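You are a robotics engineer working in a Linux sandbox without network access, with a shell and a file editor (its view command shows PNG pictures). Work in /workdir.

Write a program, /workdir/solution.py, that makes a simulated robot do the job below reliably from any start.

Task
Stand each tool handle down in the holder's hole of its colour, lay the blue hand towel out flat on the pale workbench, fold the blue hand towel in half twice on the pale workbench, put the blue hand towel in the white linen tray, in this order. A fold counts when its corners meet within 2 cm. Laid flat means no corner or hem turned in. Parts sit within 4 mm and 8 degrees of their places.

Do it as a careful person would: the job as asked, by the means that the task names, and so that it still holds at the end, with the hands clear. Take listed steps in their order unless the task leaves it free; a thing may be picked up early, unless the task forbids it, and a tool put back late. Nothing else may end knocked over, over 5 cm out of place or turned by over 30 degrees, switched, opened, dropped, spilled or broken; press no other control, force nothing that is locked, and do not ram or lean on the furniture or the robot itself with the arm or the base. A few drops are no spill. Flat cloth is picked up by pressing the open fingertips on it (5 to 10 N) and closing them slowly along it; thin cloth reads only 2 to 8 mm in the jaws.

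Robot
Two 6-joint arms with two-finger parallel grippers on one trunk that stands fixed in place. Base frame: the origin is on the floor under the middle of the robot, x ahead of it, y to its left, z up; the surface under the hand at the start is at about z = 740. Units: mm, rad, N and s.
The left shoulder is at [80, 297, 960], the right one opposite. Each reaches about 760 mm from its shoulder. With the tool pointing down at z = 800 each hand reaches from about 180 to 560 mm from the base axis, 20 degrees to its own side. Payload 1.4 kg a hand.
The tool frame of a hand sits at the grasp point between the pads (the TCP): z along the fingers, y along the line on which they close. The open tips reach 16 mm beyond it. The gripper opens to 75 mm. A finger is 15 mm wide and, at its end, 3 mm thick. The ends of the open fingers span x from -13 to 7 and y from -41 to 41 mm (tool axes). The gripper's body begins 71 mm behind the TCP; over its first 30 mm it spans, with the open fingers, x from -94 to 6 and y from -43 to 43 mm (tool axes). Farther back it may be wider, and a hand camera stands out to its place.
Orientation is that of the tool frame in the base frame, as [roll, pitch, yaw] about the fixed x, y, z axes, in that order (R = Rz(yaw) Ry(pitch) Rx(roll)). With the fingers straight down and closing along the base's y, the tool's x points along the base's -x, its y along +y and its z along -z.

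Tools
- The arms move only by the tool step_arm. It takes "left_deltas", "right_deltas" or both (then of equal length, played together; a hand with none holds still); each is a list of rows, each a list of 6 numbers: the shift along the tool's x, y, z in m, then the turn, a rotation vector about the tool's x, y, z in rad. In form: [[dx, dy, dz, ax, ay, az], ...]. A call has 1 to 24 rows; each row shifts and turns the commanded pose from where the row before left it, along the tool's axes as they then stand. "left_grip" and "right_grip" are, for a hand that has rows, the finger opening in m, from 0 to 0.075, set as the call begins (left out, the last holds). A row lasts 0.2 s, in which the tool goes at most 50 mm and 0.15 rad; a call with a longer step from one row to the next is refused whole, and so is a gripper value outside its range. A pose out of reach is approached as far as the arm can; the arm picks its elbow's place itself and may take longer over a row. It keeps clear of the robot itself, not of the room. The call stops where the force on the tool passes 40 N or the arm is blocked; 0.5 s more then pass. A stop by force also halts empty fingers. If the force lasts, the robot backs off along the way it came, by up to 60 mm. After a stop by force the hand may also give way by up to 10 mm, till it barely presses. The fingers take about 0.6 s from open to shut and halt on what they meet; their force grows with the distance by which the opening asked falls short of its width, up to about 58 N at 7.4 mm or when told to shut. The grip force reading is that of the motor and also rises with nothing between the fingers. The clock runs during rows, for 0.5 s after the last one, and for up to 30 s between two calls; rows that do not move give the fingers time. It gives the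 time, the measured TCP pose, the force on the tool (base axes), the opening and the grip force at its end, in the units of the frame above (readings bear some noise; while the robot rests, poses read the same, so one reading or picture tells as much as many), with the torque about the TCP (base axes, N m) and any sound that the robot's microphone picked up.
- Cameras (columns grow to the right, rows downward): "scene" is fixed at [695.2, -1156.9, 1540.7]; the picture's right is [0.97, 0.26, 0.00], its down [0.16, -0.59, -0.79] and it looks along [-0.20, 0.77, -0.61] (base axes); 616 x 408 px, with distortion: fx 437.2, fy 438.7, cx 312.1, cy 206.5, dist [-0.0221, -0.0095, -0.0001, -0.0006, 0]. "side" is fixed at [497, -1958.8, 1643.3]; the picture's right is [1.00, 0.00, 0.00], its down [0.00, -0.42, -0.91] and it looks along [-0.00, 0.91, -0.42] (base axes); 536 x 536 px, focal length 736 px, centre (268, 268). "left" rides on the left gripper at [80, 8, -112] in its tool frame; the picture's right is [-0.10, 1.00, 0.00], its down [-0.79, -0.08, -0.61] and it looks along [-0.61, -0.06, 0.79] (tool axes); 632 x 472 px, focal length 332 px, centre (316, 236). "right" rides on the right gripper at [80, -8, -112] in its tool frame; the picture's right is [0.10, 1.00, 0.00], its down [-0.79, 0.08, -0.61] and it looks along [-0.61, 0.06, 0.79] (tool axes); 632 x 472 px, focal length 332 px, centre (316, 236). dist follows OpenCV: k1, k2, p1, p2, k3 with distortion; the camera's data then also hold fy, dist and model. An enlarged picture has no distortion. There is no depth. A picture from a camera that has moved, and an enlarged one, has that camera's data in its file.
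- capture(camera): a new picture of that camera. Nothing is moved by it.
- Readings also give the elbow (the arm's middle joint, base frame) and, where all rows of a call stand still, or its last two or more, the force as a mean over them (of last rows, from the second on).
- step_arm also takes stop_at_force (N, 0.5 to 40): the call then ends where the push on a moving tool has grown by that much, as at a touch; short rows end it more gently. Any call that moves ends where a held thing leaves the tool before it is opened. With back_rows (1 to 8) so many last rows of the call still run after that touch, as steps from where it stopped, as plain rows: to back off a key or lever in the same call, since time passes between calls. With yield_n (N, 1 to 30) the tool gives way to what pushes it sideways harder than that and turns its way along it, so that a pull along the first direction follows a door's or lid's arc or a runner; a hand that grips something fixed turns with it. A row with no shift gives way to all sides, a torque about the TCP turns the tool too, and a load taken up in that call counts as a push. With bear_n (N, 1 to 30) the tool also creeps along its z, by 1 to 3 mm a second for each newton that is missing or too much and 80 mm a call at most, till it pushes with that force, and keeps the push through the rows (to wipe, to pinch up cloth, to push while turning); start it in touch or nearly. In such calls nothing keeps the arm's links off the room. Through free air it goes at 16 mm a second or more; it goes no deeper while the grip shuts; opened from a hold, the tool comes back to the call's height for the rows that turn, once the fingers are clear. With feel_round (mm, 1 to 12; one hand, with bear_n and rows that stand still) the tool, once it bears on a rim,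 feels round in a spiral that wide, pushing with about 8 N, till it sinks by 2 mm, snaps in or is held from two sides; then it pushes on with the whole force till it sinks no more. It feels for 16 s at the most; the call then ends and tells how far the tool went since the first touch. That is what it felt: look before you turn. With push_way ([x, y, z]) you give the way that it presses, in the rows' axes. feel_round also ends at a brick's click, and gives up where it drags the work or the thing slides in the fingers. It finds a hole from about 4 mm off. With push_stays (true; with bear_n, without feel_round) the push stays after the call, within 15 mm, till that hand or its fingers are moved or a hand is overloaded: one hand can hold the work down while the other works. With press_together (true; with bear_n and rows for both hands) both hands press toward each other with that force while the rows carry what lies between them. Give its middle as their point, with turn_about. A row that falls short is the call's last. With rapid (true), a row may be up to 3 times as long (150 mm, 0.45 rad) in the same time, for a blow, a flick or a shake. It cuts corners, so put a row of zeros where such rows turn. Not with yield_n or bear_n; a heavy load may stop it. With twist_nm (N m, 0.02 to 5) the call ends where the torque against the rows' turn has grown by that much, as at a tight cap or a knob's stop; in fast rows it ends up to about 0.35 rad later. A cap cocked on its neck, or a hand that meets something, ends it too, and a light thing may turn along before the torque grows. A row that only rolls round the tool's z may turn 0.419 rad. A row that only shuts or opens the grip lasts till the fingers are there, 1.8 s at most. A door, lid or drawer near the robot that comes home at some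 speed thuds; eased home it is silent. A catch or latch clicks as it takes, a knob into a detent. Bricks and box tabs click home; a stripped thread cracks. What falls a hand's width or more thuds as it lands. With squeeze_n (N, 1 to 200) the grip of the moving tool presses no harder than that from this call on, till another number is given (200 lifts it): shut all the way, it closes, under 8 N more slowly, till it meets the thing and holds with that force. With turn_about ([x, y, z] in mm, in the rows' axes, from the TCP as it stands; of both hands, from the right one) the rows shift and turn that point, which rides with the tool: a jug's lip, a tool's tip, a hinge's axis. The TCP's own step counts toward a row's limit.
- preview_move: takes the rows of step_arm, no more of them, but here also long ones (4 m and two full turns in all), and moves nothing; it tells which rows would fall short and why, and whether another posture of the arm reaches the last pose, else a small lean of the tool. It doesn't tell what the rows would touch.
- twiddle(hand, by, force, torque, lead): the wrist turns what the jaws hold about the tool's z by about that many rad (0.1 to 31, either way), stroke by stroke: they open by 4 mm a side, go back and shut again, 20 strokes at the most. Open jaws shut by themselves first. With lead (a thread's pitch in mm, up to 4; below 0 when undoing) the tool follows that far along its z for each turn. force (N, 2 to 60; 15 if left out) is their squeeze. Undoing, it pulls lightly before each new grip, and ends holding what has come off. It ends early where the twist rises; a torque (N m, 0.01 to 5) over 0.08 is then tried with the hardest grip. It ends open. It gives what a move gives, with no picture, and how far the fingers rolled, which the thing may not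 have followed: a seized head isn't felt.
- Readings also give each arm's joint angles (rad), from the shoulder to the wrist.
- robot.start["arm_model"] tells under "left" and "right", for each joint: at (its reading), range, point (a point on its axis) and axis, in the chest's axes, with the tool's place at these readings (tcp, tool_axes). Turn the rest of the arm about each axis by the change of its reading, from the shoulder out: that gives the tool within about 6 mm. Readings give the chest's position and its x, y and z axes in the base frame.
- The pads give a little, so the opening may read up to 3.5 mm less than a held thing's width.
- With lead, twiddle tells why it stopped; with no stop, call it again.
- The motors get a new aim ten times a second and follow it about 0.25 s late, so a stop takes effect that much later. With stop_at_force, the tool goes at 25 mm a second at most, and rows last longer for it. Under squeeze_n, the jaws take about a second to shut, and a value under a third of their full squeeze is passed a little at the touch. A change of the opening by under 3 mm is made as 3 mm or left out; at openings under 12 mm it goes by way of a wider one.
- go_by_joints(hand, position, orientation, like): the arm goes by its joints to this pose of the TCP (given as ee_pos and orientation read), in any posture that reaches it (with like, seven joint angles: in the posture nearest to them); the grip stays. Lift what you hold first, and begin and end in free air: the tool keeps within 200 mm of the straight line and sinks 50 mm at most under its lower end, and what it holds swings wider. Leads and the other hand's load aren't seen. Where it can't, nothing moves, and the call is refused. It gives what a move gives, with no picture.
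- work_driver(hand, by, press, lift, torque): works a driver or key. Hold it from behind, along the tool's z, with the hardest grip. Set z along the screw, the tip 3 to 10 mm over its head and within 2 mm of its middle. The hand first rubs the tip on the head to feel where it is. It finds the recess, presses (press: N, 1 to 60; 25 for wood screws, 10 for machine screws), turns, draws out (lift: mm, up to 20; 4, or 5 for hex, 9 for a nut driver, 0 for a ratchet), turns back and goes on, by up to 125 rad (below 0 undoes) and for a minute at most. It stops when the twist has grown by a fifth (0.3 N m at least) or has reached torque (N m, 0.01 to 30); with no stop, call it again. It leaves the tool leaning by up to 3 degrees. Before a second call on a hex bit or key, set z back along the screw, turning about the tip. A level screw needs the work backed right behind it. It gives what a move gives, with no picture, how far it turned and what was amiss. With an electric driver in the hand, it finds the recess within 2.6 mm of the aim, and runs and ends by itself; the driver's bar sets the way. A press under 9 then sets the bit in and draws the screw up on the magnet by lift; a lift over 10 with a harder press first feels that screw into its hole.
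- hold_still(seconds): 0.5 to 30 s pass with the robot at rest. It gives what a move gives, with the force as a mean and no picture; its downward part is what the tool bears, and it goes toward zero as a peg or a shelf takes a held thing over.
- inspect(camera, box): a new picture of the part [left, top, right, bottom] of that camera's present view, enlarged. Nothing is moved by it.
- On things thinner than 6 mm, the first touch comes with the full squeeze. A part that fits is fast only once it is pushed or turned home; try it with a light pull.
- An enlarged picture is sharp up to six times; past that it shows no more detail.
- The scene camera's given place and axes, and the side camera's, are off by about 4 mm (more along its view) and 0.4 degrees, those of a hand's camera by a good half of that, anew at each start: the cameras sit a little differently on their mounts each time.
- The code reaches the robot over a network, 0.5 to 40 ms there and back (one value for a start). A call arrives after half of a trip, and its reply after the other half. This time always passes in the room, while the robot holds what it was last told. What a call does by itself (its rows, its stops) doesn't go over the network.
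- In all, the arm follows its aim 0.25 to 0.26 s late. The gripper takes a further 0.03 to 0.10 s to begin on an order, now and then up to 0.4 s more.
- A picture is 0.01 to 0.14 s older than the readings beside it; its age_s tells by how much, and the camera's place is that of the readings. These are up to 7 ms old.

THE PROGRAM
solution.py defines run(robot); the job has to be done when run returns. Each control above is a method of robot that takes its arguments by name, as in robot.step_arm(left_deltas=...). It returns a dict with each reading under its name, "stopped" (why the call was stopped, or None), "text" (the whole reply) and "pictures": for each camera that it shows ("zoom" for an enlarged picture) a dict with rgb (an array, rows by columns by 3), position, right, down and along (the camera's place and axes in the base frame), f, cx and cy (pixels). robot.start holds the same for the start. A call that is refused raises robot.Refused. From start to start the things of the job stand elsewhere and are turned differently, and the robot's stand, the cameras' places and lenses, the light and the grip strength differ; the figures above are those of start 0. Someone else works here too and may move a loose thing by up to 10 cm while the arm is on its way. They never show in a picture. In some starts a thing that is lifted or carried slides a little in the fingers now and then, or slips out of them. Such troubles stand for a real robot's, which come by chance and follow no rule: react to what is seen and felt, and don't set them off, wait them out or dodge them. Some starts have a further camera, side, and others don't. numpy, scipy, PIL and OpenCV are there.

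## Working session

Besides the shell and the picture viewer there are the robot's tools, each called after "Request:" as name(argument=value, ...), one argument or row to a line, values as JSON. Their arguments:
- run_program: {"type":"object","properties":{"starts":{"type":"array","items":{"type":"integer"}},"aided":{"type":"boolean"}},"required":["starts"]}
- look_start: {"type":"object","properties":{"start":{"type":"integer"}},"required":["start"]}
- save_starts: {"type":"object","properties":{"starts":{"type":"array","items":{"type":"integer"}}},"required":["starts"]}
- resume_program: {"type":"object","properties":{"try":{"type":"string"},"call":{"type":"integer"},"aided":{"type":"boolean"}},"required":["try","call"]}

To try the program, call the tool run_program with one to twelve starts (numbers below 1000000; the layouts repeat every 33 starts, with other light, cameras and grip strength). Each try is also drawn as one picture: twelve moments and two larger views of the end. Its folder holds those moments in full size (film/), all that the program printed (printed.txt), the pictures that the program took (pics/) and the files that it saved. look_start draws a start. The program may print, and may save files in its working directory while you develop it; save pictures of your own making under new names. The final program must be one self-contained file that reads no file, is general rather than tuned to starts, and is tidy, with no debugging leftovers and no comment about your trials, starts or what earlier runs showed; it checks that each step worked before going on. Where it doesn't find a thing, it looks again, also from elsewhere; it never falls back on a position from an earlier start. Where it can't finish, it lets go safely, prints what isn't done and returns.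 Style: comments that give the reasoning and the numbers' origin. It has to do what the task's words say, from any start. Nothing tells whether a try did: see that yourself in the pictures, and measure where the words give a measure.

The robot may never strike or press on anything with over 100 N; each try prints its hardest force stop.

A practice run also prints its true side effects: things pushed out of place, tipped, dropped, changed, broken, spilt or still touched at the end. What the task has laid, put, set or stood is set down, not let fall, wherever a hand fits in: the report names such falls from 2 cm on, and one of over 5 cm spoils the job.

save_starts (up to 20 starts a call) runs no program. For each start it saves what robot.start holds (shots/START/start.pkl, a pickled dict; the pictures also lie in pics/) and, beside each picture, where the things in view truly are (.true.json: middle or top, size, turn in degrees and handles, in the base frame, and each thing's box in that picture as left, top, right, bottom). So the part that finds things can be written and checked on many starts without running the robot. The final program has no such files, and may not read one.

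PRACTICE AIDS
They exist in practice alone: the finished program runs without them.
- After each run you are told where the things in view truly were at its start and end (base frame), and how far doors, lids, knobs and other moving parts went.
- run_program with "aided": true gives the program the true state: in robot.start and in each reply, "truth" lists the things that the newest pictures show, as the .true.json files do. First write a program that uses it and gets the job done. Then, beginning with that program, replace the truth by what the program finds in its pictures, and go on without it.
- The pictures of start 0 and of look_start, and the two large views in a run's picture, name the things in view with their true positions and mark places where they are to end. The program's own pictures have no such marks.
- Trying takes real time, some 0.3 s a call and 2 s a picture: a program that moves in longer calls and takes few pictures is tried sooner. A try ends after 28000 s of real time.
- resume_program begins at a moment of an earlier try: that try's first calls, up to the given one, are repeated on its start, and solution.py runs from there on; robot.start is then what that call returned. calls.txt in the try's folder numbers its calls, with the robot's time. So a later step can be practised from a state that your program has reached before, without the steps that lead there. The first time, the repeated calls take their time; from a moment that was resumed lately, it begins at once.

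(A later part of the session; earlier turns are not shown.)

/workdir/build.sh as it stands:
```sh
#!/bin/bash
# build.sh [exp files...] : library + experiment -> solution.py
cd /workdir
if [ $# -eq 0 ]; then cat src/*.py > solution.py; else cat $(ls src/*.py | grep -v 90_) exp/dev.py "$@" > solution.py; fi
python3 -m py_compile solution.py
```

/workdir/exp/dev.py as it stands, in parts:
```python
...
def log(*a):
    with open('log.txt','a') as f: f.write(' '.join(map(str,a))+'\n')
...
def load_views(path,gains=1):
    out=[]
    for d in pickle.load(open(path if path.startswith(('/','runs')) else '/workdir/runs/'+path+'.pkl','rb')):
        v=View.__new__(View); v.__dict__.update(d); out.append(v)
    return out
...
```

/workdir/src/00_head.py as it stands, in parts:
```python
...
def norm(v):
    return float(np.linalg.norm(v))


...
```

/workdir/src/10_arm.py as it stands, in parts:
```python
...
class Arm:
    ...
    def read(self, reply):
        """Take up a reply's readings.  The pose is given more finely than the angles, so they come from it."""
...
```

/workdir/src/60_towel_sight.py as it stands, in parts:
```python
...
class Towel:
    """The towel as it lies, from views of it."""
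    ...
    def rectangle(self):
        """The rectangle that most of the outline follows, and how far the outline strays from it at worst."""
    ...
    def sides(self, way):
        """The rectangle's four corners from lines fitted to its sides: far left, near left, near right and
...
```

```bash
cd /workdir; cat src/60_towel_sight.py src/45_room.py; cat exp/hooks.py exp/full.py exp/t50.py exp/t74.py exp/dev.py exp/snap.py
```

```text
# ---------------------------------------------------------------- seeing the towel

CLOTH = BENCH + 2.0     # top of one layer of the towel
TABLE = Grid((120, -760), (860, 480), 1.0)
# Sizes measured in pictures.
TOWEL = vec(472, 294)
TRAY, TRAY_RIM, TRAY_FLOOR = vec(320, 225), BENCH + 30, BENCH + 4


def bluish(rgb):
    """The towel has 1.6 times as much blue as red, wood 0.6 and white or grey things at most 1.1.
    Its blurred border is taken up to where it is half wood."""
    red, green, blue = channels(rgb)
    return grown((blue > 1.25 * red) & (blue > 1.04 * green), 2) & (blue > 0.95 * red)


def blackish(rgb):
    """The robot's own dark grey."""
    return (rgb.max(axis=2) < 75) & (np.ptp(rgb, axis=2) < 12)


def silhouette(views, colour, grid, z):
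    """Which cells of the level plane z have that colour, and which are seen at all.  What stands up covers too
    much in a slanting view, never too little: so one view of something else there decides."""
    inside, outside = np.zeros(grid.shape, bool), np.zeros(grid.shape, bool)
    places = grid.places().astype(np.float32)
    for view in views:
        mask = colour(view.rgb)
        seen = view.plan_mask(grid, z, ~grown(shrunk(blackish(view.rgb) & ~mask, 2), 4))
        seen &= np.linalg.norm(places - view.position[:2].astype(np.float32), axis=2) < 1.9 * (view.position[2] - z)
        mask = view.plan_mask(grid, z, mask)
        inside |= seen & mask
        outside |= seen & ~mask
    return inside & ~outside, inside | outside


def bench_edge(views, limit):
    """The x of the bench's near edge, for y up to `limit`.  The bench's grain runs along that edge and the floor's
    boards run across it, so the floor is three times as streaky along y."""
    grid = Grid((BEAM.half[1], limit - 550), (400, limit), 1.5)
    streaks, counts = np.zeros((2, grid.shape[0]))
    for view in views:
        plan, seen = view.plan(grid)
        seen, grey = shrunk(seen & woody(plan), 1), np.log(plan[..., 1] + 8.0)
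        seen = seen[:, 2:] & seen[:, :-2]
        streaks += (np.minimum(np.abs(grey[:, 2:] - grey[:, :-2]), 0.1) * seen).sum(axis=1)
        counts += seen.sum(axis=1)
    rows = np.flatnonzero(counts > 50)
    streaks, before = streaks[rows] / counts[rows], np.arange(1, len(rows))
    step = np.cumsum(streaks - streaks.mean())[:-1] / np.sqrt(before * before[::-1])
    return grid.low[0] + grid.step * rows[step.argmax()]


def find_tray(views):
    """The large white rectangle on the bench, or None."""
    grid = Grid((120, -860), (860, 480), 2.0)
    white = silhouette(views, whitish, grid, TRAY_RIM)[0]
    for patch in patches(grown(shrunk(shrunk(grown(white, 3), 3), 8), 8), 0.3 * TRAY.prod() / grid.step ** 2):
        middle, size, degrees = cv2.minAreaRect(grid.place(outline(patch)).astype(np.float32))
        if np.abs(sorted(size) - TRAY[::-1]).max() < 25:
            return Box(middle, wrap(2 * (degrees + (90 if size[1] > size[0] else 0))) / 2, *TRAY, TRAY_RIM)
    return None


def rim(mask, grid):
    """The outline of a mask as points 1 mm apart, anticlockwise."""
    points = ndimage.gaussian_filter1d(grid.place(outline(mask)), 1.5 / grid.step, axis=0, mode="wrap")
    if cv2.contourArea(points.astype(np.float32), oriented=True) < 0:
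        points = points[::-1]
    points = np.vstack([points, points[:1]])
    along = np.r_[0, np.cumsum(np.linalg.norm(np.diff(points, axis=0), axis=1))]
    return np.column_stack([np.interp(np.arange(along[-1]), along, points[:, k]) for k in range(2)])


class Corner:
    """A place where the outline juts out."""

    def __init__(self, points, index):
        self.index = index
        self.point = points[index]
        around = np.roll(points, -index, axis=0)
        (a, self.ahead, rough_a), (b, self.behind, rough_b) = fit_line(around[5:36]), fit_line(around[:-36:-1][4:])
        self.angle = np.degrees(np.arctan2(cross(self.ahead, self.behind), self.ahead @ self.behind)) % 360
        self.inward = toward(heading(self.ahead) + self.angle / 2)
        # The towel's own corner is square and sharp, with straight hems; a fold's is blunt or round.
        apex = a + self.ahead * cross(b - a, self.behind) / max(cross(self.ahead, self.behind), 0.1)
        self.flaw = abs(self.angle - 90) / 20 + max(norm(apex - self.point) - 2, 0) / 3 + (rough_a + rough_b) / 2
        if self.flaw < 1:
            self.point = apex


def corners_of(points):
    """The corners along an outline."""
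    ahead, behind = np.roll(points, -22, axis=0) - points, np.roll(points, 22, axis=0) - points
    angle = np.degrees(np.arctan2(cross(ahead, behind), (ahead * behind).sum(axis=1))) % 360
    sharpest = (angle == ndimage.minimum_filter1d(angle, 51, mode="wrap")) & (angle < 140)
    return [Corner(points, index) for index in np.flatnonzero(sharpest)]


class Towel:
    """The towel as it lies, from views of it."""

    def __init__(self, views, grid=TABLE, z=CLOTH):
        blue, seen = silhouette(views, bluish, grid, z)
        # Gaps between the views count as towel where it lies all round them.
        found = patches(blue | (~seen & shrunk(grown(blue, 12 / grid.step), 12 / grid.step)), 2000 / grid.step ** 2)
        if not found:
            raise Failed("the towel is not in sight")
        self.grid, self.mask = grid, ndimage.binary_fill_holes(found[0])
        self.area = self.mask.sum() * grid.step ** 2
        self.rim = rim(self.mask, grid)
        self.middle = grid.places()[self.mask].mean(axis=0)
        self.corners = corners_of(self.rim)

    def covers(self, places):
        return self.grid.sample(self.mask, places)

    def rectangle(self):
        """The rectangle that most of the outline follows, and how far the outline strays from it at worst."""
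        middle, size, degrees = cv2.minAreaRect(self.rim.astype(np.float32))
        box = Box(middle, wrap(2 * (degrees + (90 if size[1] > size[0] else 0))) / 2, max(size), min(size), CLOTH)

        def strays(x):
            return Box(x[:2], *x[2:], CLOTH).distance(self.rim)

        x = optimize.least_squares(strays, vec(box.middle, box.yaw, 2 * box.half), loss="cauchy", f_scale=3).x
        return Box(x[:2], *x[2:], CLOTH), np.abs(strays(x)).max()

    def sides(self, way):
        """The rectangle's four corners from lines fitted to its sides: far left, near left, near right and
        far right, when one looks toward the heading `way`."""
        box = self.rectangle()[0]
        quarters = round(wrap(way - box.yaw) / 90)
        box = Box(box.middle, box.yaw + 90 * quarters, *(2 * np.roll(box.half, quarters)), CLOTH)
        local = (self.rim - box.middle) @ box.axes.T
        lines = []
        for axis, sign in ((0, 1), (1, 1), (0, -1), (1, -1)):
            near = (np.abs(local[:, axis] - sign * box.half[axis]) < 14) & (np.abs(local[:, 1 - axis]) < box.half[1 - axis] - 18)
            if near.sum() < 30:
                raise Failed("the towel has no four straight sides")
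            lines.append(fit_line(self.rim[near][np.argsort(local[near, 1 - axis])])[:2])
        return [a + u * cross(b - a, v) / cross(u, v) for (a, u), (b, v) in zip(lines, lines[1:] + lines[:1])]


# ---------------------------------------------------------------- keeping clear of things

class Box:
    """A thing standing on the bench: its middle, the heading of its length, its size and the height of its top."""

    def __init__(self, middle, yaw, length, width, top):
        self.middle, self.yaw, self.half, self.top = vec(middle)[:2], yaw, vec(length, width) / 2, top
        self.axes = np.array([toward(yaw), toward(yaw + 90)])

    def distance(self, points):
        """In plan; negative inside."""
        return (np.abs((np.asarray(points)[..., :2] - self.middle) @ self.axes.T) - self.half).max(axis=-1)

    def corners(self):
        return self.middle + (self.half * [[1, 1], [-1, 1], [-1, -1], [1, -1]]) @ self.axes


BEAM = Box((0, 0), 90, 900, 300, 885)       # the robot's own shoulder beam


def hand_points(pose, opening):
    """Points on the skin of a gripper.  A finger is a wedge, upright on the camera's side and slanting on the other."""
    finger = opening / 2
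    # Slices across the tool's z: z, x from, x to, half the width.
    slices = np.array([(TIP, -10, 6, finger + 3), (-10, -35, 6, finger + 12), (-45, -94, 6, max(finger + 25, 43)),
                       (-100, -94, 6, 45), (-170, -80, -10, 35)])
    points = [vec(x0 + (x1 - x0) * u, half * v, z)
              for a, b in itertools.pairwise(slices) for z, x0, x1, half in np.linspace(a, b, 4)
              for u in np.linspace(0, 1, 5) for v in (-1, 0, 1)]
    camera = [vec(103 + dx, y, -130 + dz) for dx, dz in ((16, 0), (-16, 0), (0, 16), (0, -16)) for y in (-20, 20)]
    return pose[0] + np.array(points + camera) @ pose[1].T


def clear_of(boxes, pose, opening, margin=2.0):
    points = hand_points(pose, opening)
    return not any(np.any((box.distance(points) < margin) & (points[:, 2] < box.top + margin)) for box in boxes)


def apart(poses, opening):
    """The gap between the two grippers."""
    left, right = (hand_points(poses[hand], opening) for hand in HANDS)
    return np.linalg.norm(left[:, None] - right, axis=2).min()
S=SIDE
def truth(rig,msg,h='left',look=True):
    if look: rig.look(h)
    t=rig.robot.truth.get('blue hand towel')
    if not t: return
    c=np.array(t['own_corners']); d=lambda i,j: round(norm(c[i]-c[j]))
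    log('  ',rig.robot.n,msg,c.astype(int).tolist(),'open',t['lies_open'],'top',t['top_z'],'pairs',d(0,3),d(1,2),'spread',max(d(i,j) for i in range(4) for j in range(4)))
_survey=Cloth.survey; NS=[0]
def survey(w):
    _survey(w); T=w.towel; NS[0]+=1; save_chart(w,'%02d'%NS[0]); truth(w.rig,'   ',look=False); checkpoint(w.rig,'%02d'%NS[0],keep(w)); return T
Cloth.survey=survey
_take=Cloth.take
def take(w,grips,*a):
    log('  take',[(g.place.round(),round(g.way),g.yaw,g.lean) for g in grips.values()])
    try: _take(w,grips,*a)
    finally:
        log('  held',[w.arms[h].opening for h in grips]); [close_up(w.rig,h,'held') for h in grips]; truth(w.rig,'taken',look=False); sheet(6)
Cloth.take=take
_lit=Towelwork.look_in_tray
def lit(w):
    vs=_lit(w); NS[0]+=1; dump('views_t%02d'%NS[0],[v.__dict__ for v in vs]); log('  tray',w.tray.middle,round(w.tray.yaw)); truth(w.rig,'tray',look=False)
    SN.append(cv2.resize(vs[0].rgb,(400,299),interpolation=cv2.INTER_AREA)); sheet(6); return vs
Towelwork.look_in_tray=lit
def begin(robot):
    rig=Rig(Spy(robot)); views=calibrate(rig); checkpoint(rig,'cal'); dump('views_cal',[w.__dict__ for w in views])
    tw=Toolwork(rig,views); tw.find_holes(views); return rig,Towelwork(rig,views,tw.holder())
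def again(robot,path):
    rig,w=revive(robot,path); w.views=load_views(path.replace('cp_','views_')); w.towel=Towel(w.views); return rig,w
_call=Rig.call
def call(rig,name,**kw):
    r=_call(rig,name,**kw)
    if name=='preview_move' and 'fall short' in r['text']: log('   preview',rig.robot.n,r['text'][:260].replace('\n',' / '))
    return r
Rig.call=call
_print=print
def print(*a): log('PRINT',*a)
def stand_tools(w):
    m=w.things[0]
    if len(w.things)==1: w.things+=[Box(m.middle+k*36*m.axes[0],0,24,24,HOLDER_TOP+120) for k in range(-2,3)]
OPEN=[]
_call3=Rig.call
def call3(rig,name,**kw):
    r=_call3(rig,name,**kw)
    if name=='step_arm': OPEN.append([(rig.arms[h].opening,round(rig.arms[h].force[2])) for h in HANDS if h+'_deltas' in kw])
    return r
Rig.call=call3
_wf=Cloth.work_fingers
def wf(w,grips,openings):
    OPEN.clear(); _wf(w,grips,openings)
    if openings[0]: log('    fingers',*['/'.join('%.1f@%d'%x for x in o) for o in OPEN[-len(openings)-1:]])
Cloth.work_fingers=wf
LIMIT=11
_s2=Cloth.survey
def s2(w):
    if NS[0]>=LIMIT: raise RuntimeError('enough')
    _s2(w)
Cloth.survey=s2
def main(robot):
    rig=Rig(Spy(robot)); views=calibrate(rig); checkpoint(rig,'cal'); dump('views_cal',[w.__dict__ for w in views])
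    tools=Toolwork(rig,views); log('tools left',tools.run(),rig.robot.n)
    w=Towelwork(rig,views,tools.holder()); log('edge',w.edge,'limit',w.limit); print('left over',w.run())
LIMIT=10
_s2=Cloth.survey
def s2(w):
    if NS[0]>=LIMIT: raise RuntimeError('enough')
    _s2(w)
Cloth.survey=s2
def main(robot):
    rig,w=begin(robot); log('edge',w.edge,'limit',w.limit,'tray',w.tray and (w.tray.middle,w.tray.yaw)); print('left over',w.run())
def mism(rig,way,msg):
    rig.look('left'); c=np.array(rig.robot.truth['blue hand towel']['own_corners']); A=np.array([vec(toward(way),0),vec(toward(way+90),0),UP])
    log('   ',rig.robot.n,msg,'near-far (along,across,z) left',A@(c[3]-c[0]),'right',A@(c[2]-c[1]),'z',c[:,2],'pitch',[round(float(np.degrees(np.arcsin(rig.pose(h)[1][:2,2]@toward(way))))) for h in HANDS])
def fold1(w,tables,way=56,sign=-1,insets=(14,14)):
    rig=w.rig; towel=w.towel; middle=vec(max(430, w.edge + 200), min(w.limit - 215, 20))
    far_left, near_left, near_right, far_right = towel.sides(towel.rectangle()[0].yaw)
    left, right = (far_left + near_left) / 2, (far_right + near_right) / 2
    half, across = (norm(far_left - near_left) + norm(far_right - near_right)) / 4, unit(left - right)
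    left, right, lying = left - insets[0] * across, right + insets[1] * across, heading(across) - 90
    grips = w.plan_grips({"left": (left, lying), "right": (right, lying)}, PINCH, swerves=(0,))
    held = norm(grips["left"].pose()[0] - grips["right"].pose()[0]) + 3, [grip.lean for grip in grips.values()]
    w.hover({hand: raised(grip.pose(), 60) for hand, grip in grips.items()}, 37); w.take(grips)
    w.carry(*[w.pair((left + right) / 2, BENCH + z, lying, pitch, *held) for z, pitch in ((0.7 * half, 5), (half + 36, 20))],speed=120)
    for name,laying in tables.items():
        path = [w.pair(middle + sign * (short + 15 - half / 2) * toward(way), BENCH + z, way, sign * pitch, *held) for short, z, pitch in laying]
        try:
            w.carry(path[0],speed=120); rig.call("hold_still", seconds=2); mism(rig,way,name+' hang')
            w.carry(*path[1:3], speed=110); mism(rig,way,name+' touch')
            w.carry(*path[3:], speed=110); mism(rig,way,name+' LAID')
        except Failed as f: log(name,f)
        w.carry(w.pair(middle,BENCH+200,way,0,*held),w.pair(middle,BENCH+half+40,way,0,*held),speed=150)
def T(p): return [(250, 265, p), (240, 240, p), (151, 192, p), (50, 85, p/2), (15, 50, 10), (0, 35, 10)]
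def main(robot):
    rig,w=again(robot,'112_start405/cp_04'); stand_tools(w)
    fold1(w,{'old':FIRST_FOLD,'p30':T(30),'p50':T(50),'p70':T(70),'p-15':T(-15)})

import pickle, time, os, copy
np.set_printoptions(precision=1,suppress=True,linewidth=200)
def dump(name,obj): pickle.dump(obj,open(name+'.pkl','wb'))
class Spy:
    """counts calls and keeps the newest truth"""
    def __init__(s,robot,n=0): s._r=robot; s.n=n; s.start=robot.start; s.Refused=robot.Refused; s.truth={}; s.last=robot.start; s._t(robot.start)
    def _t(s,r):
        for t in r.get('truth') or []: s.truth[t['name']]=t
    def __getattr__(s,name):
        def f(**kw):
            s.n+=1; r=getattr(s._r,name)(**kw); s._t(r)
            if 'clock' in r: s.last=r
            if r.get('stopped') or 'out of reach' in r['text']: log('   !',s.n,[l[-170:] for l in extra(r)])
            return r
        return f
def extra(r): return [l for l in r['text'].split('\n') if not l.startswith(('left_','right_','chest','clock')) and 'joints allow' not in l]
def checkpoint(rig,name,more=None):
    dump('cp_'+name,(rig.robot.n,{h:dict(a.__dict__) for h,a in rig.arms.items()},rig.gripper,(more,rig.gains,'v2'))); log('CHECKPOINT',name,'call',rig.robot.n,'clock',rig.robot.last['clock'])
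def restore(robot,path):
    n,arms,gr,more=pickle.load(open('/workdir/runs/'+path+'.pkl','rb'))
    rig=Rig.__new__(Rig); rig.robot=Spy(robot,n); rig.gripper=gr; rig.arms={}
    for h,d in arms.items(): a=Arm.__new__(Arm); a.__dict__.update(d); rig.arms[h]=a
    if isinstance(more,tuple) and more[-1]=='v2': more,rig.gains,_=more
    else: rig.gains={h:48/np.mean(pickle.load(open('/workdir/shots/%s/start.pkl'%path.split('start')[1].split('/')[0],'rb'))['pictures'][h]['rgb'][-70:-5,200:450,:3],axis=(0,1)) for h in HANDS}
    for h,a in rig.arms.items():
        if not hasattr(a,'picture'): a.picture=pickle.load(open('/workdir/shots/%s/start.pkl'%path.split('start')[1].split('/')[0],'rb'))['pictures'][h]
    rig.more=more; rig.clock=rig.calm_at=0
    return rig
def scene(rig,centre=(380,-30,800),half=330,cam='scene'):
    p=SC.get(cam)
    if p is None: p=SC[cam]=rig.call('capture',camera=cam)['pictures'][cam]
    v=View(p,(p['position'],camera_axes(p))); c=v.project(centre); r=half*v.f/norm(vec(centre)-v.position); h,w=v.rgb.shape[:2]
    box=[max(0,c[0]-r),max(0,c[1]-r*h/w),min(w,c[0]+r),min(h,c[1]+r*h/w)]
    return rig.call('inspect',camera=cam,box=[int(b) for b in box])['pictures']['zoom']
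SC={}
def tow(rig,msg=''):
    t=rig.robot.truth.get('blue hand towel',{}); print('  [',rig.robot.n,msg,'] towel',t.get('own_corners'),'open',t.get('lies_open'),'top',t.get('top_z'),{k:v for k,v in t.items() if k not in('name','centre','corners','top_z','own_corners','lies_open','box')})
    return np.array(t.get('own_corners',[]))
def state(rig,h,msg=''):
    a=rig.arms[h]; r=rig.robot.last; print('  [',rig.robot.n,msg,']',h,a.pose[0],'F',a.force,'open',a.opening,r[h+'_grip_force'],'lag',(a.command-a.q)*1000,extra(r))
def dist(c): print('   edges',[round(norm(c[k]-c[(k+1)%4])) for k in range(4)],'diag',round(norm(c[0]-c[2])),round(norm(c[1]-c[3])))
def pinch0(rig,spots,width=36,z=762,steps=(24,12,0),n=7):
    hs=list(spots)
    up={h:(vec(p,820),R) for h,(p,R) in spots.items()}
    rig.move(up,grips={h:width for h in hs}); rig.settle(up,2.5)
    rig.move({h:(vec(p,z),R) for h,(p,R) in spots.items()},speed=80)
    rig.still(hs,8,bear_n=n)
    for h in hs: state(rig,h,'bear')
    for w in steps:
        rig.still(hs,4,grips={h:w for h in hs},bear_n=n)
    for h in hs: state(rig,h,'closed')
def restore2(robot,path,n):
    rig=restore(robot,path); rig.robot.n=n
    for a in rig.arms.values(): a.read(robot.start); a.command=a.q.copy()
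    return rig
def survey0(rig,name,y=-70):
    views=[]
    for l,r in (((270,1000,5),(350,1020,20)),((430,1060,30),(330,940,-12))):
        rig.move({'left':(vec(l[0],y+135,l[1]),facing(-8,l[2])),'right':(vec(r[0],y-135,r[1]),facing(8,r[2]))},grips={'left':75,'right':75})
        views+=[rig.look(h) for h in HANDS]
    ch=Chart(views); im=ch.rgb.copy(); m=patches(ch.blue)[0]
    cv2.drawContours(im,[outline(m).astype(int)],-1,(255,255,0),1)
    c=tow(rig,name)
    if len(c):
        dist(c)
        for k,p in enumerate(c): u=tuple(map(int,TABLE.pixel(p))); cv2.circle(im,u,4,(255,0,0),1); cv2.putText(im,str(k+1),u,0,.5,(255,255,255))
    print('   area',m.sum()); cv2.imwrite(f'chart_{name}.png',im[:700,400:1000,::-1]); dump('views_'+name,[v.__dict__ for v in views])
    return ch,c
def two(x,z,lean,w=250,y=-70,yaw=20): return {'left':(vec(x,y+w/2,z),facing(-yaw,lean)),'right':(vec(x,y-w/2,z),facing(yaw,lean))}
def ways(*ps): return {h:[p[h] for p in ps] for h in HANDS}
def seq(pts,ns):
    out={h:[] for h in HANDS}
    for a,b,n in zip(pts,pts[1:],ns):
        for h in HANDS: out[h]+=[between(a[h],b[h],(i+1)/n) for i in range(n)]
    return out
def stretch(rig,x,z,lean,w,y=-70,yaw=20):
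    for k in range(10):
        rig.move(two(x,z,lean,w,y,yaw),speed=60)
        got=rig.pose('left')[0][1]-rig.pose('right')[0][1]
        print('   w',w,'got',round(got),[rig.arms[h].force for h in HANDS])
        if got<w-12: return got
        w+=12
    return got
def near_corner(rig,h,p,yaw,name=None):
    pose=(vec(p+35*toward(yaw),850),facing(yaw)); rig.move({h:pose},grips={h:75}); v=rig.look(h)
    g=Grid(p-110,p+110,0.5); ch=Chart([v],g); m=patches(ch.blue)[0]
    cs=corners_of(rim(m,g)); c=min(cs,key=lambda c:norm(c.point-p))
    print('   corner',c.point,'angle',round(c.angle),'inward',round(heading(c.inward)),'flaw',round(c.flaw,2))
    return c
def pinch1(rig,spots,width=28,steps=(19,12,0),n=7,lift=45,look=False):
    hs=list(spots)
    at=lambda z:{h:(vec(p,z),R) for h,(p,R) in spots.items()}
    rig.move(at(800),grips={h:width for h in hs})
    rig.move(at(770),speed=80); rig.settle(at(770),3); rig.move(at(761),speed=50)
    rig.still(hs,6,bear_n=n)
    print('   at',[rig.pose(h)[0]-vec(spots[h][0],0) for h in hs])
    if look: [rig.look(h) for h in hs]
    for w in steps: rig.still(hs,3,grips={h:w for h in hs},bear_n=n)
    rig.move({h:raised(rig.pose(h),lift) for h in hs},speed=90)
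    for h in hs: state(rig,h,'lifted')
    if look: [rig.look(h) for h in hs]
    assert all(rig.arms[h].opening>1 for h in hs)
def start_no():
    import re
    m=re.search(r'start(\d+)',os.getcwd()); return int(m.group(1)) if m else -1

class Chart:
    def __init__(self, views, grid=TABLE, z=CLOTH):
        self.grid = grid
        self.rgb = np.zeros(grid.shape + (3,), np.uint8)
        best = np.full(grid.shape, np.inf, np.float32)
        places = grid.places().astype(np.float32)
        for view in views:
            plan, seen = view.plan(grid, z)
            seen &= view.plan_mask(grid, z, ~grown(shrunk(blackish(view.rgb) & ~bluish(view.rgb), 2), 4))
            height = view.position[2] - z
            slope = np.linalg.norm(places - view.position[:2].astype(np.float32), axis=2) / height
            blur = height * (1 + slope ** 2)
            better = seen & (slope < 1.9) & (blur < best)
            self.rgb[better], best[better] = plan[better], blur[better]
        self.blue,self.seen=silhouette(views,bluish,grid,z)

def log(*a):
    with open('log.txt','a') as f: f.write(' '.join(map(str,a))+'\n')
def run(robot):
    import traceback
    try: main(robot)
    except Exception as e: print('EXC',repr(e)[:200],[(f.name,f.lineno) for f in traceback.extract_tb(e.__traceback__)][1:])
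def keep(w): return {k:(v.__dict__ if isinstance(v,Box) else [b.__dict__ for b in v] if k=='things' else v) for k,v in w.__dict__.items() if k not in('rig','arms','views','towel','near')}
def as_box(d): b=Box.__new__(Box); b.__dict__.update(d); return b
def revive(robot,path):
    rig=restore(robot,path); w=Towelwork.__new__(Towelwork); d=dict(rig.more); d['things']=[as_box(b) for b in d['things']]
    if d.get('tray'): d['tray']=as_box(d['tray'])
    w.__dict__.update(d); w.rig=rig; w.arms=rig.arms; return rig,w
def load_views(path,gains=1):
    out=[]
    for d in pickle.load(open(path if path.startswith(('/','runs')) else '/workdir/runs/'+path+'.pkl','rb')):
        v=View.__new__(View); v.__dict__.update(d); out.append(v)
    return out
def save_chart(w,name,extra=()):
    ch=Chart(w.views); im=ch.rgb.copy(); T=Towel(w.views)
    cv2.drawContours(im,[outline(T.mask).astype(int)],-1,(255,255,0),1)
    t=w.rig.robot.truth.get('blue hand towel',{}); c=np.array(t.get('own_corners',[]))
    for k,p in enumerate(c): u=tuple(map(int,TABLE.pixel(p))); cv2.circle(im,u,4,(255,0,0),1); cv2.putText(im,str(k+1),u,0,.5,(255,255,255))
    y=int(w.y+760); cv2.imwrite(f'chart_{name}.png',im[20:660,y-230:y+230,::-1]); dump('views_'+name,[v.__dict__ for v in w.views])
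    b,s=T.rectangle()
    log('  ',name,w.rig.robot.n,'open',t.get('lies_open'),'top',t.get('top_z'),'rect',b.middle,round(b.yaw),2*b.half,'stray',round(s),'area',T.area, 'edges',[round(norm(c[k]-c[(k+1)%4])) for k in range(len(c))])
def corners(rig,msg,cam=None):
    if cam: scene(rig,(550,-50,950),420,cam)
    else: rig.look('left')
    t=rig.robot.truth['blue hand towel']; log('  ',rig.robot.n,msg,[rig.pose(h)[0].round().tolist() for h in HANDS],[[int(v) for v in c] for c in t['own_corners']],t['lies_open'],'top',t['top_z'])
def prev(rig,h,pose):
    a=rig.arms[h]
    try: q=a.solve(pose)
    except OutOfReach: return 'no ik'
    r=rig.robot._r.preview_move(**{h+'_deltas':[a.row(a.command,q).tolist()]}); rig.robot.n+=1; return r['text'][:200]
def stack(rig,msg='',h='right'):
    rig.look(h); c=np.array(rig.robot.truth['blue hand towel']['own_corners']); log('  ',rig.robot.n,msg,c.astype(int).tolist(),'spread',round(max(norm(a-b) for a in c for b in c)),'top',rig.robot.truth['blue hand towel']['top_z']); return c

def slide(rig,P,Q,rows,force,**kw):
    d={f'{h}_deltas':[list(vec(P[h][1].T@(Q[h][0]-P[h][0])/1000/rows,rotvec(P[h][1].T@Q[h][1])/rows))]*rows for h in P}
    return rig.call('step_arm',**d,bear_n=force,**kw)
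def px_shift(a,b):
    s=cv2.SIFT_create(400,contrastThreshold=0.01); (ka,da),(kb,db)=[s.detectAndCompute(v.rgb,(~grown(v.hidden,6)).astype(np.uint8)) for v in (a,b)]
    m=[x for x,y in cv2.BFMatcher().knnMatch(da,db,k=2) if x.distance<.7*y.distance]
    return round(float(np.median([norm(np.subtract(ka[x.queryIdx].pt,kb[x.trainIdx].pt)) for x in m])),1) if m else -1
def hem(w,h,p,inward):
    T=Towel([w.rig.look(h)],Grid(p-80,p+80,0.5)); s=np.arange(-70,70,.5)
    pts=p+s[:,None]*toward(inward); return pts[np.argmax(T.covers(pts))]
def snap(rig,h,name):
    im=rig.look(h).rgb[110:260,190:440].copy(); cv2.putText(im,name,(2,12),0,.42,(255,0,0)); SN.append(im)
SN=[]
def sheet(cols):
    ims=SN+[np.zeros_like(SN[0])]*(-len(SN)%cols); cv2.imwrite('sheet.png',np.vstack([np.hstack(ims[i:i+cols]) for i in range(0,len(ims),cols)])[...,::-1])
def close_up(rig,h,name,reach=42,up=0):
    p=rig.pose(h); im=cv2.resize(rig.look_closely(h,p[0]+(8-up)*p[1][:,2],reach).rgb,(400,299),interpolation=cv2.INTER_AREA); cv2.putText(im,name,(2,12),0,.45,(255,0,0)); SN.append(im)
```

```bash
cd /workdir; cat src/55_tools.py
```

```text
# ---------------------------------------------------------------- standing the tools in the holder

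# A lying tool is taken with the fingers leaning toward its butt.  It then stands upright when they lean by
# 90 degrees less that, which keeps the camera over the rest.  More lean, or a hold farther from the butt,
# would bring the fingers' slanting backs onto the rest's second rail.
PICK_LEAN, HOLD_AT = 28.0, 60.0
BITE = 10.5                     # the TCP over the tool's axis: the fingertips then reach 8 mm under it
HOLE_DEPTH = 36.0
OVER_TOOLS = HOLDER_TOP + 150   # the TCP passes over standing tools at this height
LOOKOUTS = [(340, 300, -90, -20), (470, 300, -90, -5), (300, 400, 0, 0), (500, 380, 0, 30), (520, 160, 0, 30),
            (330, 130, 0, 0), (250, 300, 0, -10), (450, 0, -20, 25)]      # x, y, yaw, lean


class Toolwork:
    """The left hand stands the tools in their holes, while the right hand's camera watches from the side."""

    def __init__(self, rig, views):
        self.rig, self.arm = rig, rig.arms["left"]
        self.views = list(views)        # the newest last
        self.holes = {}
        self.notches = {}               # where each tool lay on the rest
        self.standing = set()

    def look(self):
        self.views.append(self.rig.look("left"))
        return self.views[-1]

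    def go(self, *poses, **options):
        """Move the left hand; being stopped on the way, as by a tool slipping out, fails the step."""
        trouble = self.rig.move({"left": list(poses)}, **options)
        if trouble:
            raise Failed(trouble)

    def rise(self):
        point, rotation = self.arm.pose
        self.go(self.arm.eased((vec(point[:2], max(point[2], OVER_TOOLS)), rotation)))

    def look_round(self):
        for x, y, yaw, lean in LOOKOUTS:
            self.go(self.arm.eased((vec(x, y, OVER_TOOLS + 15), facing(yaw, lean))), grips={"left": 75})
            yield self.look()

    # The holder

    def find_holes(self, views):
        """Each hole is where the views agree.  Filled or hidden holes keep their place in the row."""
        found = {colour: [] for colour in COLOURS}
        for view in views:
            for colour in set(COLOURS) - self.standing:
                found[colour] += [ring for ring in [find_ring(view, colour)] if ring is not None]
        found = {colour: np.median(rings, axis=0) for colour, rings in found.items() if rings}
        if self.holes and found:
            old, new = np.array([self.holes[colour] for colour in found]), np.array(list(found.values()))
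            spin = turn([0, 0, np.arctan2(cross(old - old[0], new - new[0]).sum(), ((old - old[0]) * (new - new[0])).sum())])
            found = {colour: new.mean(axis=0) + spin[:2, :2] @ (hole - old.mean(axis=0)) for colour, hole in self.holes.items()}
        if len(found) == len(COLOURS) and abs(np.ptp(self.along_row(found)) - 4 * HOLE_PITCH) < 8:
            self.holes = found
            return True
        return False

    @staticmethod
    def along_row(holes):
        points = np.array(list(holes.values()))
        return points @ fit_line(points)[1]

    def holder(self):
        """The holder and what stands in it, as things to keep clear of."""
        middle, way, _ = fit_line(np.array(list(self.holes.values())))
        return [Box(middle, heading(way), 190, 60, HOLDER_TOP)] + [
            Box(self.holes[colour], 0, 24, 24, HOLDER_TOP + 120) for colour in self.standing]

    def watch(self):
        """From here the right camera looks along the row at 25 degrees, so that no tool hides another."""
        place = self.holder()[0].middle - 450 * toward(65)
        self.rig.move({"right": (vec(place, 960), facing(65, 40))})

    # Picking a tool up

    def glimpses(self, colour):
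        """Where a tool may lie: by the pictures at hand, newest first, and then by new ones."""
        for view in itertools.chain(self.views[:-22:-1], self.look_round()):
            yield from handles(view, colour)[:1]

    def find_tool(self, colour):
        """Bring the camera over the tool and return its butt and neck."""
        tried = []
        for handle in self.glimpses(colour):
            if any(norm(handle.middle - middle) < 25 for middle in tried):
                continue
            tried.append(handle.middle)
            for _ in range(3):
                middle, yaw = handle.middle, heading(handle.way)
                poses = [(middle + vec(20 * toward(way), height), facing(way, lean)) for height in (58, 100, 190)
                         for way in sorted((yaw, yaw + 180), key=lambda way: abs(wrap(way + 60))) for lean in (-PICK_LEAN, -10, 10)]
                poses = [pose for pose in poses if self.arm.reaches(pose) and clear_of(self.holder() + [BEAM], pose, 75, 8)]
                if not poses:
                    break
                self.go_over(poses[0], 75)
                near = [seen for seen in handles(self.look(), colour) if norm(seen.middle - middle) < 130]
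                if not near:
                    break
                handle = near[0]
                if handle.whole:
                    return self.fix_height(colour, handle)[::self.right_way(colour, handle)]
            self.rise()
        raise Failed("it is nowhere to be seen")

    def right_way(self, colour, handle):
        """1 if the views of this handle agree on which end is its butt, -1 if they say it is the other.
        In the gripper's shadow the ferrule is hard to make out, so earlier views have their say."""
        vote = handle.sure
        for view in self.views[-2:-22:-1]:
            if abs(vote) > 0.3:
                break
            vote += sum(other.sure * (other.way @ handle.way) for other in handles(view, colour)
                        if other.whole and norm(other.middle - handle.middle) < 15)
        return 1 if vote >= 0 else -1

    def fix_height(self, colour, handle):
        """A handle that seems as long as it is lies as high as on the rest; any other takes a second view."""
        if abs(handle.length - HANDLE_LENGTH) < 2.5:
            return handle.ends
        point, rotation = self.arm.pose
        aside = 45 * rotation[:, 1] * np.sign((point[:2] - self.holder()[0].middle) @ rotation[:2, 1])
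        self.go((point + aside + 30 * UP, rotation))
        ends = handle.eye + (handle.ends - handle.eye) * HANDLE_LENGTH / handle.length
        for other in handles(self.look(), colour)[:1]:
            if other.whole and norm(other.ends[0] - handle.ends[0]) < 25:
                ends = (ends + [meeting((handle.eye, other.eye), pair) for pair in zip(handle.ends, other.ends)]) / 2
        ends[:, 2] = np.maximum(ends[:, 2], BENCH + HANDLE_RADIUS)
        return ends

    def go_over(self, pose, opening):
        """Go to a pose the straight way if that is clear of the holder and its tools, else over them."""
        now = self.arm.pose
        if all(clear_of(self.holder(), between(now, pose, share), opening, 6) for share in np.linspace(0.1, 0.9, 9)):
            self.go(pose, grips={"left": opening})
        else:
            above = [self.arm.eased((vec(point[:2], OVER_TOOLS), rotation)) for point, rotation in (now, pose)]
            self.go(*above, pose, grips={"left": opening})

    def grasp(self, ends, lean, flip=0):
        """The pose that holds a lying tool; flipped, the camera is on the side of its tip."""
        way = unit(ends[1] - ends[0])
        rotation = facing(heading(way) + flip, lean + np.degrees(np.arcsin(way[2])) * (-1 if flip else 1))
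        return ends[0] + HOLD_AT * way + (BITE if lean < 0 else BITE - 2) * UP, rotation

    def take(self, pose):
        self.go_over(raised(pose, 25), 26)
        self.rig.settle({"left": raised(pose, 25)}, 2.5)
        self.go(pose, speed=50)
        self.rig.settle({"left": pose})
        self.rig.still(["left"], 4, grips={"left": 0})
        if not 8 < self.arm.opening < 16:
            raise Failed(f"the fingers closed to {self.arm.opening:.0f} mm")

    def pick_up(self, colour):
        """Take the tool so that it can be stood upright.  Returns its butt in the tool frame."""
        for _ in range(2):
            ends = self.find_tool(colour)
            self.notches.setdefault(colour, ends)
            boxes = self.holder() + [BEAM]
            pose = self.grasp(ends, -PICK_LEAN)
            if self.arm.reaches(pose) and clear_of(boxes, pose, 26):
                self.take(pose)
                point, rotation = self.arm.pose
                return rotation.T @ (ends[0] - point) * [1, 0, 1]       # the fingers centre it
            # A tool that has fallen awkwardly goes back into its notch first.
            for lean, flip in itertools.product((0, 15, -15), (0, 180)):
                pose, back = self.grasp(ends, lean, flip), self.grasp(self.notches[colour], lean, flip)
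                if self.arm.reaches(pose, back) and clear_of(boxes, pose, 26, 0):
                    self.take(pose)
                    self.go(raised(pose, 70), speed=100)
                    self.go(raised(back, 60), raised(back, 15))
                    self.rig.settle({"left": raised(back, 15)})
                    self.go(back, speed=50)
                    self.rig.still(["left"], 3, grips={"left": 26})
                    self.go(raised(back, 50))
                    self.look()
                    break
            else:
                break
        raise Failed("it lies where the hand can't take it")

    # Putting it into its hole

    def sight(self, colour, butt):
        """Compare the held handle with its ring in both hand cameras.  Each tells how far they are apart across
        its view, whatever the error in its own pose.  Returns the hole, the butt and the handle's slant."""
        hole = self.holes[colour]
        # Faint first guesses from the arm's readings stand in for a view that fails.
        ways, holes, offsets, slants = list(0.1 * np.eye(2)), list(0.1 * hole), list(0.1 * (butt[:2] - hole)), [0, 0]
        feet = []
        for view in (self.look(), self.rig.look_closely("right", vec(hole, HOLDER_TOP + 20), 55)):
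            ring = find_ring(view, colour, hole)
            seen = None if ring is None else upright_handle(view, colour, ring, HOLDER_TOP + 8)
            if seen is not None:
                for column, value in zip((ways, holes, offsets, slants, feet), (seen[0], seen[0] @ ring) + seen[1:]):
                    column.append(value)
        if not feet:
            return None
        hole, offset, slant = np.linalg.lstsq(ways, np.column_stack([holes, offsets, slants]), rcond=None)[0].T
        return hole, vec(hole + offset, feet[0]), slant

    def insert(self, colour, held):
        """Stand the held tool in its hole; `held` is its butt in the tool frame."""
        rig, rotation = self.rig, facing(0, 90 - PICK_LEAN)

        def butt():
            return self.arm.pose[0] + self.arm.pose[1] @ held

        def over(place, height):
            return vec(place, HOLDER_TOP + height) - rotation @ held, rotation

        hole = self.holes[colour]
        midway = vec(hole[0] - 150, (hole[1] + self.arm.pose[0][1]) / 2, 890), facing(-60, 0)
        self.go(raised(self.arm.pose, 35), midway, over(hole - (60, 0), 45), over(hole, 32))
        for attempt in range(10):
            self.go(over(hole, 18), speed=60)
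            seen = self.sight(colour, butt())
            if seen is None:
                # The holder may have been moved: look at it from farther back, and come again.
                self.go(over(hole - (90, 0), 50))
                if self.arm.opening < 8 or not self.find_holes([self.look()]):
                    raise Failed("the tool or its hole is out of sight")
                hole = self.holes[colour]
                self.go(over(hole - (60, 0), 45), over(hole, 32))
                continue
            hole, foot, slant = seen
            held = self.arm.pose[1].T @ (foot - self.arm.pose[0])
            if norm(slant) > 0.08 and attempt < 6:      # it has turned in the fingers by more than the hole allows
                rotation = turn(np.arctan(vec(slant[1], -slant[0], 0))) @ rotation
                continue
            # The wrist is soft: a butt that lands on the rim slides away from the robot, so aim a little short.
            aim = hole - ((1.2, 2.5, 0.0)[attempt % 3], 0)
            self.go(over(aim, 6), speed=50)
            rig.settle({"left": over(aim, 6)}, 1.0)
            self.go(over(aim, -9), speed=30)
            if butt()[2] < HOLDER_TOP - 4:
                break
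        else:
            raise Failed("it would not go into its hole")
        # Go down till the camera is just over the lying tools; the tool slides the last few millimetres.
        room = hand_points(over(hole, 0), 13)[:, 2].min() - (ON_REST + HANDLE_RADIUS + 6)
        self.go(over(hole, -np.clip(room, 12, HOLE_DEPTH - 3)), speed=45)
        rig.still(["left"], 3, grips={"left": 24})
        point = self.arm.pose[0]
        self.go(*[(point + shift, rotation) for shift in ((0, 0, 14), (-30, 0, 28), (-70, 0, 55))])

    def stands(self, colour):
        """Seen by the right camera: the handle comes straight up out of its hole."""
        hole = self.holes[colour]
        view = self.rig.look_closely("right", vec(hole, HOLDER_TOP + 20), 55)
        seen = upright_handle(view, colour, hole, HOLDER_TOP + 8)
        return seen is not None and abs(seen[1]) < 10 and abs(seen[2]) < 0.14 and seen[3] < HOLDER_TOP + 13

    def let_go(self, colour):
        """After a failed step: a tool still in the hand is laid back into its notch, and the hand goes up."""
        self.go(self.arm.eased(raised(self.arm.pose, 45)))
        if 8 < self.arm.opening < 16 and colour in self.notches:
            back = self.grasp(self.notches[colour], -PICK_LEAN)
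            self.go((vec(back[0][:2], 890), facing(-60, 0)), raised(back, 30), raised(back, 2))
            self.rig.still(["left"], 3, grips={"left": 26})
        self.rise()
        self.views.clear()

    def run(self):
        """Returns the colours of the tools that don't stand in their holes."""
        if not (self.find_holes(self.views) or self.find_holes(self.look_round())):
            return list(COLOURS)
        self.watch()
        # From the far end of the row, so that the right camera's view of the next hole stays free.
        for colour in sorted(COLOURS, key=lambda colour: -self.holes[colour][1]):
            for _ in range(4):
                try:
                    self.insert(colour, self.pick_up(colour))
                except Failed as failure:
                    print(f"the {colour} tool: {failure}")
                    self.let_go(colour)
                if self.stands(colour):
                    self.standing.add(colour)
                    break
        self.rise()
        return [colour for colour in COLOURS if not self.stands(colour)]
```

```bash
cd /workdir; ls runs | tail -30; cat exp/off.py; cat lg.sh v2.sh v3.sh; head -c 2500 runs/119_start411/log.txt
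```

```text
097_start337
098_start337
099_start337
100_start337
101_start337
102_start337
103_start330
104_start330
105_start330
106_start330
107_start337
108_start337
109_start337
110_start337
111_start337
112_start399
112_start404
112_start405
112_start407
113_start399
114_start399
115_start399
116_start399
117_start404
118_start404
119_start408
119_start411
119_start420
120_start405
121_start405
import sys; sys.path.insert(0,'/workdir')
from solution import *
class Fake:
    Refused=Exception; start={}
def fake(path): return revive(Fake(),path)
#!/bin/bash
# lg.sh RUN : short logs
for d in /workdir/runs/$1*; do echo "== $(basename $d)"; grep -v "^CHECKPOINT\|^   [0-9][0-9] [0-9]* open" $d/log.txt | sed -E 's/array//g; s/np.float64//g; s/ +/ /g; s/; the commanded pose is now the measured one//; s/, 74[0-9]\]/]/g; s/hand would fall short: row [0-9, ]*//' | cut -c1-${2:-150}; done
#!/bin/bash
# v2.sh : log, scene zooms, charts and sheet of the newest run
d=$(ls -d /workdir/runs/* | tail -1); cd $d; cat log.txt; rm -f /tmp/m.png
python3 - <<'Q'
import glob,json,cv2,numpy as np
ims=[]
for f in sorted(glob.glob('pics/*zoom.png')):
    j=json.load(open(f[:-3]+'json'))
    if 700<abs(j['position'][1])<1700: ims.append(cv2.imread(f))
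ims+=[cv2.imread(f) for f in sorted(glob.glob('chart*.png'))]
H=330; ims=[cv2.resize(i,(int(i.shape[1]*H/i.shape[0]),H),interpolation=cv2.INTER_AREA) if i.shape[0]<i.shape[1] else cv2.resize(cv2.rotate(i,cv2.ROTATE_90_COUNTERCLOCKWISE),(int(i.shape[0]*H/i.shape[1]),H),interpolation=cv2.INTER_AREA) for i in ims]
rows=[[]]
for i in ims:
    if sum(k.shape[1] for k in rows[-1])+i.shape[1]>1500: rows.append([])
    rows[-1].append(i)
rows=[np.hstack(r) for r in rows if r]
for f in glob.glob('sheet*.png'):
    b=cv2.imread(f); s=min(1,1800/b.shape[1]); rows.append(cv2.resize(b,None,fx=s,fy=s,interpolation=cv2.INTER_AREA))
W=max(r.shape[1] for r in rows); cv2.imwrite('/tmp/m.png',np.vstack([np.pad(r,((0,0),(0,W-r.shape[1]),(0,0))) for r in rows]))
Q
#!/bin/bash
# v3.sh run : one row of charts a start
python3 - "$@" <<'Q'
import glob,sys,cv2,numpy as np
rows=[]
for d in sorted(sum([glob.glob('/workdir/runs/'+a+'*') for a in sys.argv[1:]],[])):
    ims=[cv2.resize(cv2.imread(f),(187,260),interpolation=cv2.INTER_AREA) for f in sorted(glob.glob(d+'/chart*.png'))][:10]
    if not ims: continue
    r=np.hstack(ims); cv2.putText(r,d.split('start')[1],(3,14),0,.5,(0,0,255),2); rows.append(r)
W=max(r.shape[1] for r in rows); cv2.imwrite('/tmp/m.png',np.vstack([np.pad(r,((0,2),(0,W-r.shape[1]),(0,0))) for r in rows]))
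Q
PRINT calibrated: pictures agree within 0.89 mm
CHECKPOINT cal call 24 clock 21.5
tools left [] 140
edge 226.5 limit 134.62908016123774
   01 150 open 0.35 top 802.0 rect [ 384.3 -157.9] 5 [299.3 188. ] stray 63 area 48827.0 edges [102, 145, 252, 268]
   150     [[488, -135, 741], [516, -221, 789], [389, -273, 741], [226, -81, 734]] open 0.35 top 802.0 pairs 268 145 spread 327
CHECKPOINT 01 call 150 clock 180.6
   02 175 open 0.35 top 797.0 rect [ 443.5 -105.6] 66 [249.7 234.1] stray 88 area 49435.0 edges [102, 229, 288, 214]
   175     [[488, -135, 741], [516, -221, 789], [292, -213, 741], [393, 57, 741]] open 0.35 top 797.0 pairs 214 229 spread 308
CHECKPOINT 02 call 175 clock 215.9
  take [(array([382.,  40.]), -19, -90.0, 8), (array([ 288., -199.]), -9, 90.0, 8)]
  held [2.8, 2.1]
   195 taken [[488, -135, 741], [516, -221, 789], [290, -219, 767], [390, 60, 753]] open 0.34 top 791.0 pairs 219 227 spread 310
   03 216 open 0.98 top 756.0 rect [479.1 -63.3] 0 [463.2 292.4] stray 5 area 136290.0 edges [292, 464, 297, 464]
   216     [[716, 83, 741], [714, -209, 741], [250, -207, 743], [252, 90, 741]] open 0.98 top 756.0 pairs 464 464 spread 550
CHECKPOINT 03 call 216 clock 266.8
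   04 238 open 0.99 top 753.0 rect [476.5 -63.3] 0 [468.4 293.5] stray 7 area 138439.0 edges [292, 475, 295, 474]
   238     [[716, 83, 741], [714, -209, 741], [239, -206, 741], [242, 89, 741]] open 0.99 top 753.0 pairs 474 475 spread 558
CHECKPOINT 04 call 238 clock 289.0
  take [(array([477.,  69.]), 0, -90.0, 8), (array([ 477., -196.]), 0, 90.0, 8)]
  held [2.1, 1.8]
   259 taken [[699, 82, 741], [690, -212, 741], [271, -216, 741], [263, 83, 741]] open 0.92 top 762.0 pairs 436 419 spread 522
   05 275 open 0.51 top 758.0 rect [437.9 -61.5] -31 [298.7 235.4] stray 3 area 70794.0 edges [294, 23, 299, 11]
   275     [[263, -78, 741], [521, -220, 741], [506, -238, 741], [252, -81, 741]] open 0.51 top 758.0 pairs 11 23 spread 303
CHECKPOINT 05 call 275 clock 340.7
  take [(array([490.,  24.]), -31, -90.0, 0), (array([ 388., -142.]), -31, 90.0, 24)]
   ! 293 ['stopped in row 3 (left hand): the held thing left the tool; the commanded pose is now the measured one']
PRINT lopsided [16, -8]
  held [2.4, 3.5]
   301 taken [[274, -70, 741], [485, -225, 741], [454, -235, 741], [266, -69, 741]] open 0.45 top 775.0 pairs 8 33 spread 269
   06 316 open 0.27 top 766.0 rect [442.8 -96.3] 88 [247.4 149. ] stray 16 area 36360.0 edges [3, 35, 26, 10]
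   316     [[520, -196, 741], [520, -198, 743], 
```

```bash
cd /workdir; ./build.sh exp/snap.py exp/hooks.py exp/t50.py; cat > /tmp/a.py <<'Q'
exec(open('/workdir/exp/off.py').read())
import builtins,glob,re,ast
P=builtins.print
def local_corners(T,lo=10,hi=45):
    box=T.rectangle()[0]; local=(T.rim-box.middle)@box.axes.T; out=[]
    for signs in ((1,1),(-1,1),(-1,-1),(1,-1)):
        inward=box.half-np.array(signs)*local; off=[]
        for a in (0,1):
            near=(np.abs(inward[:,a])<16)&(inward[:,1-a]>lo)&(inward[:,1-a]<hi)
            off.append(np.median(inward[near,a]))
        out.append(box.middle+(np.array(signs)*(box.half-off))@box.axes)
    return np.array(out)
for d in sorted(glob.glob('runs/112*')+glob.glob('runs/119*')):
    L=open(d+'/log.txt').read().split('\n')
    for i,l in enumerate(L):
        m=re.match(r'   (\d\d) \d+ open (0\.9[789]|1\.0)',l)
        if not m: continue
        c=np.array(ast.literal_eval(re.search(r'\[\[.*\]\]',L[i+1]).group(0)))[:,:2]+.5
        T=Towel(load_views(d+'/views_%s.pkl'%m.group(1)))
        S_=np.array(T.sides(0)); Lc=local_corners(T)
        idx=[np.argmin(np.linalg.norm(c-s,axis=1)) for s in S_]; c=c[idx]
        nxt=[x for x in L[i+1:i+14] if 'pairs' in x and 'open 0.5' in x]
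        P(d[5:],m.group(1),'sides',(S_-c)[:,0],'local',(Lc-c)[:,0], nxt[0].split('pairs')[1][:7] if nxt else '')
Q
python3 /tmp/a.py
```

```text
112_start399 03 sides [ 0.8 -4.5 -8.8 -5.5] local [ 3.  -1.2 -5.4 -4.8] 
112_start399 04 sides [ 0.9 -4.6 -8.3 -3.4] local [ 2.1 -0.6 -4.6 -3.1]  9 9 sp
112_start404 04 sides [-5.3 -7.1 -6.3 -2.7] local [-4.4 -4.  -2.8 -2.1]  10 12 
112_start404 05 sides [-5.9 -1.8 -3.3 -2.7] local [-4.3 -1.9 -2.6 -1.8]  10 12 
112_start405 03 sides [ -7.8 -11.2  -8.8  -5.6] local [-4.8 -9.1 -6.2 -3.8]  4 7 sp
112_start405 04 sides [-6.2 -4.6 -2.9 -6. ] local [-4.  -4.9 -3.  -4.2]  4 7 sp
119_start408 03 sides [ 3.8 -0.1 -0.1  2.9] local [4.7 3.7 4.  3.6]  9 15 s
119_start408 04 sides [3.1 8.1 6.6 3. ] local [3.9 7.9 7.  4.1]  9 15 s
119_start411 03 sides [-4.  -4.5 -3.6 -5. ] local [-2.1 -4.3 -3.7 -4.9]  11 23 
119_start411 04 sides [-5.4  0.6  2.9 -3.4] local [-2.4 -3.2 -2.1 -2.9]  11 23 
119_start420 03 sides [-11.7 -11.8 -15.4 -11.5] local [ -9.9  -8.5 -11.6 -10.6] 
119_start420 04 sides [-10.1  -8.8  -8.8 -12.2] local [ -8.8  -8.7  -8.6 -11.1] 
119_start420 05 sides [ -9.9  -9.1  -9.2 -10.8] local [ -8.5  -9.2  -8.8 -10.7] 
119_start420 06 sides [-10.1  -8.5  -9.5 -11.9] local [ -8.9  -8.7  -9.  -11. ] 
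119_start420 07 sides [-10.9  -8.2  -9.  -11.2] local [ -9.4  -8.3  -8.7 -10.4] 
119_start420 08 sides [-10.1  -7.2  -8.8 -11.8] local [ -8.3  -7.5  -8.4 -10.7] 
119_start420 09 sides [ -9.2  -8.4  -8.9 -11.1] local [ -7.8  -8.5  -8.3 -10.5] 
119_start420 10 sides [ -9.6  -7.5  -8.8 -11.6] local [ -8.1  -7.7  -8.4 -10.6] 
119_start420 11 sides [ -9.7  -7.3  -8.7 -12.3] local [ -8.2  -7.5  -8.5 -11.6] 
```

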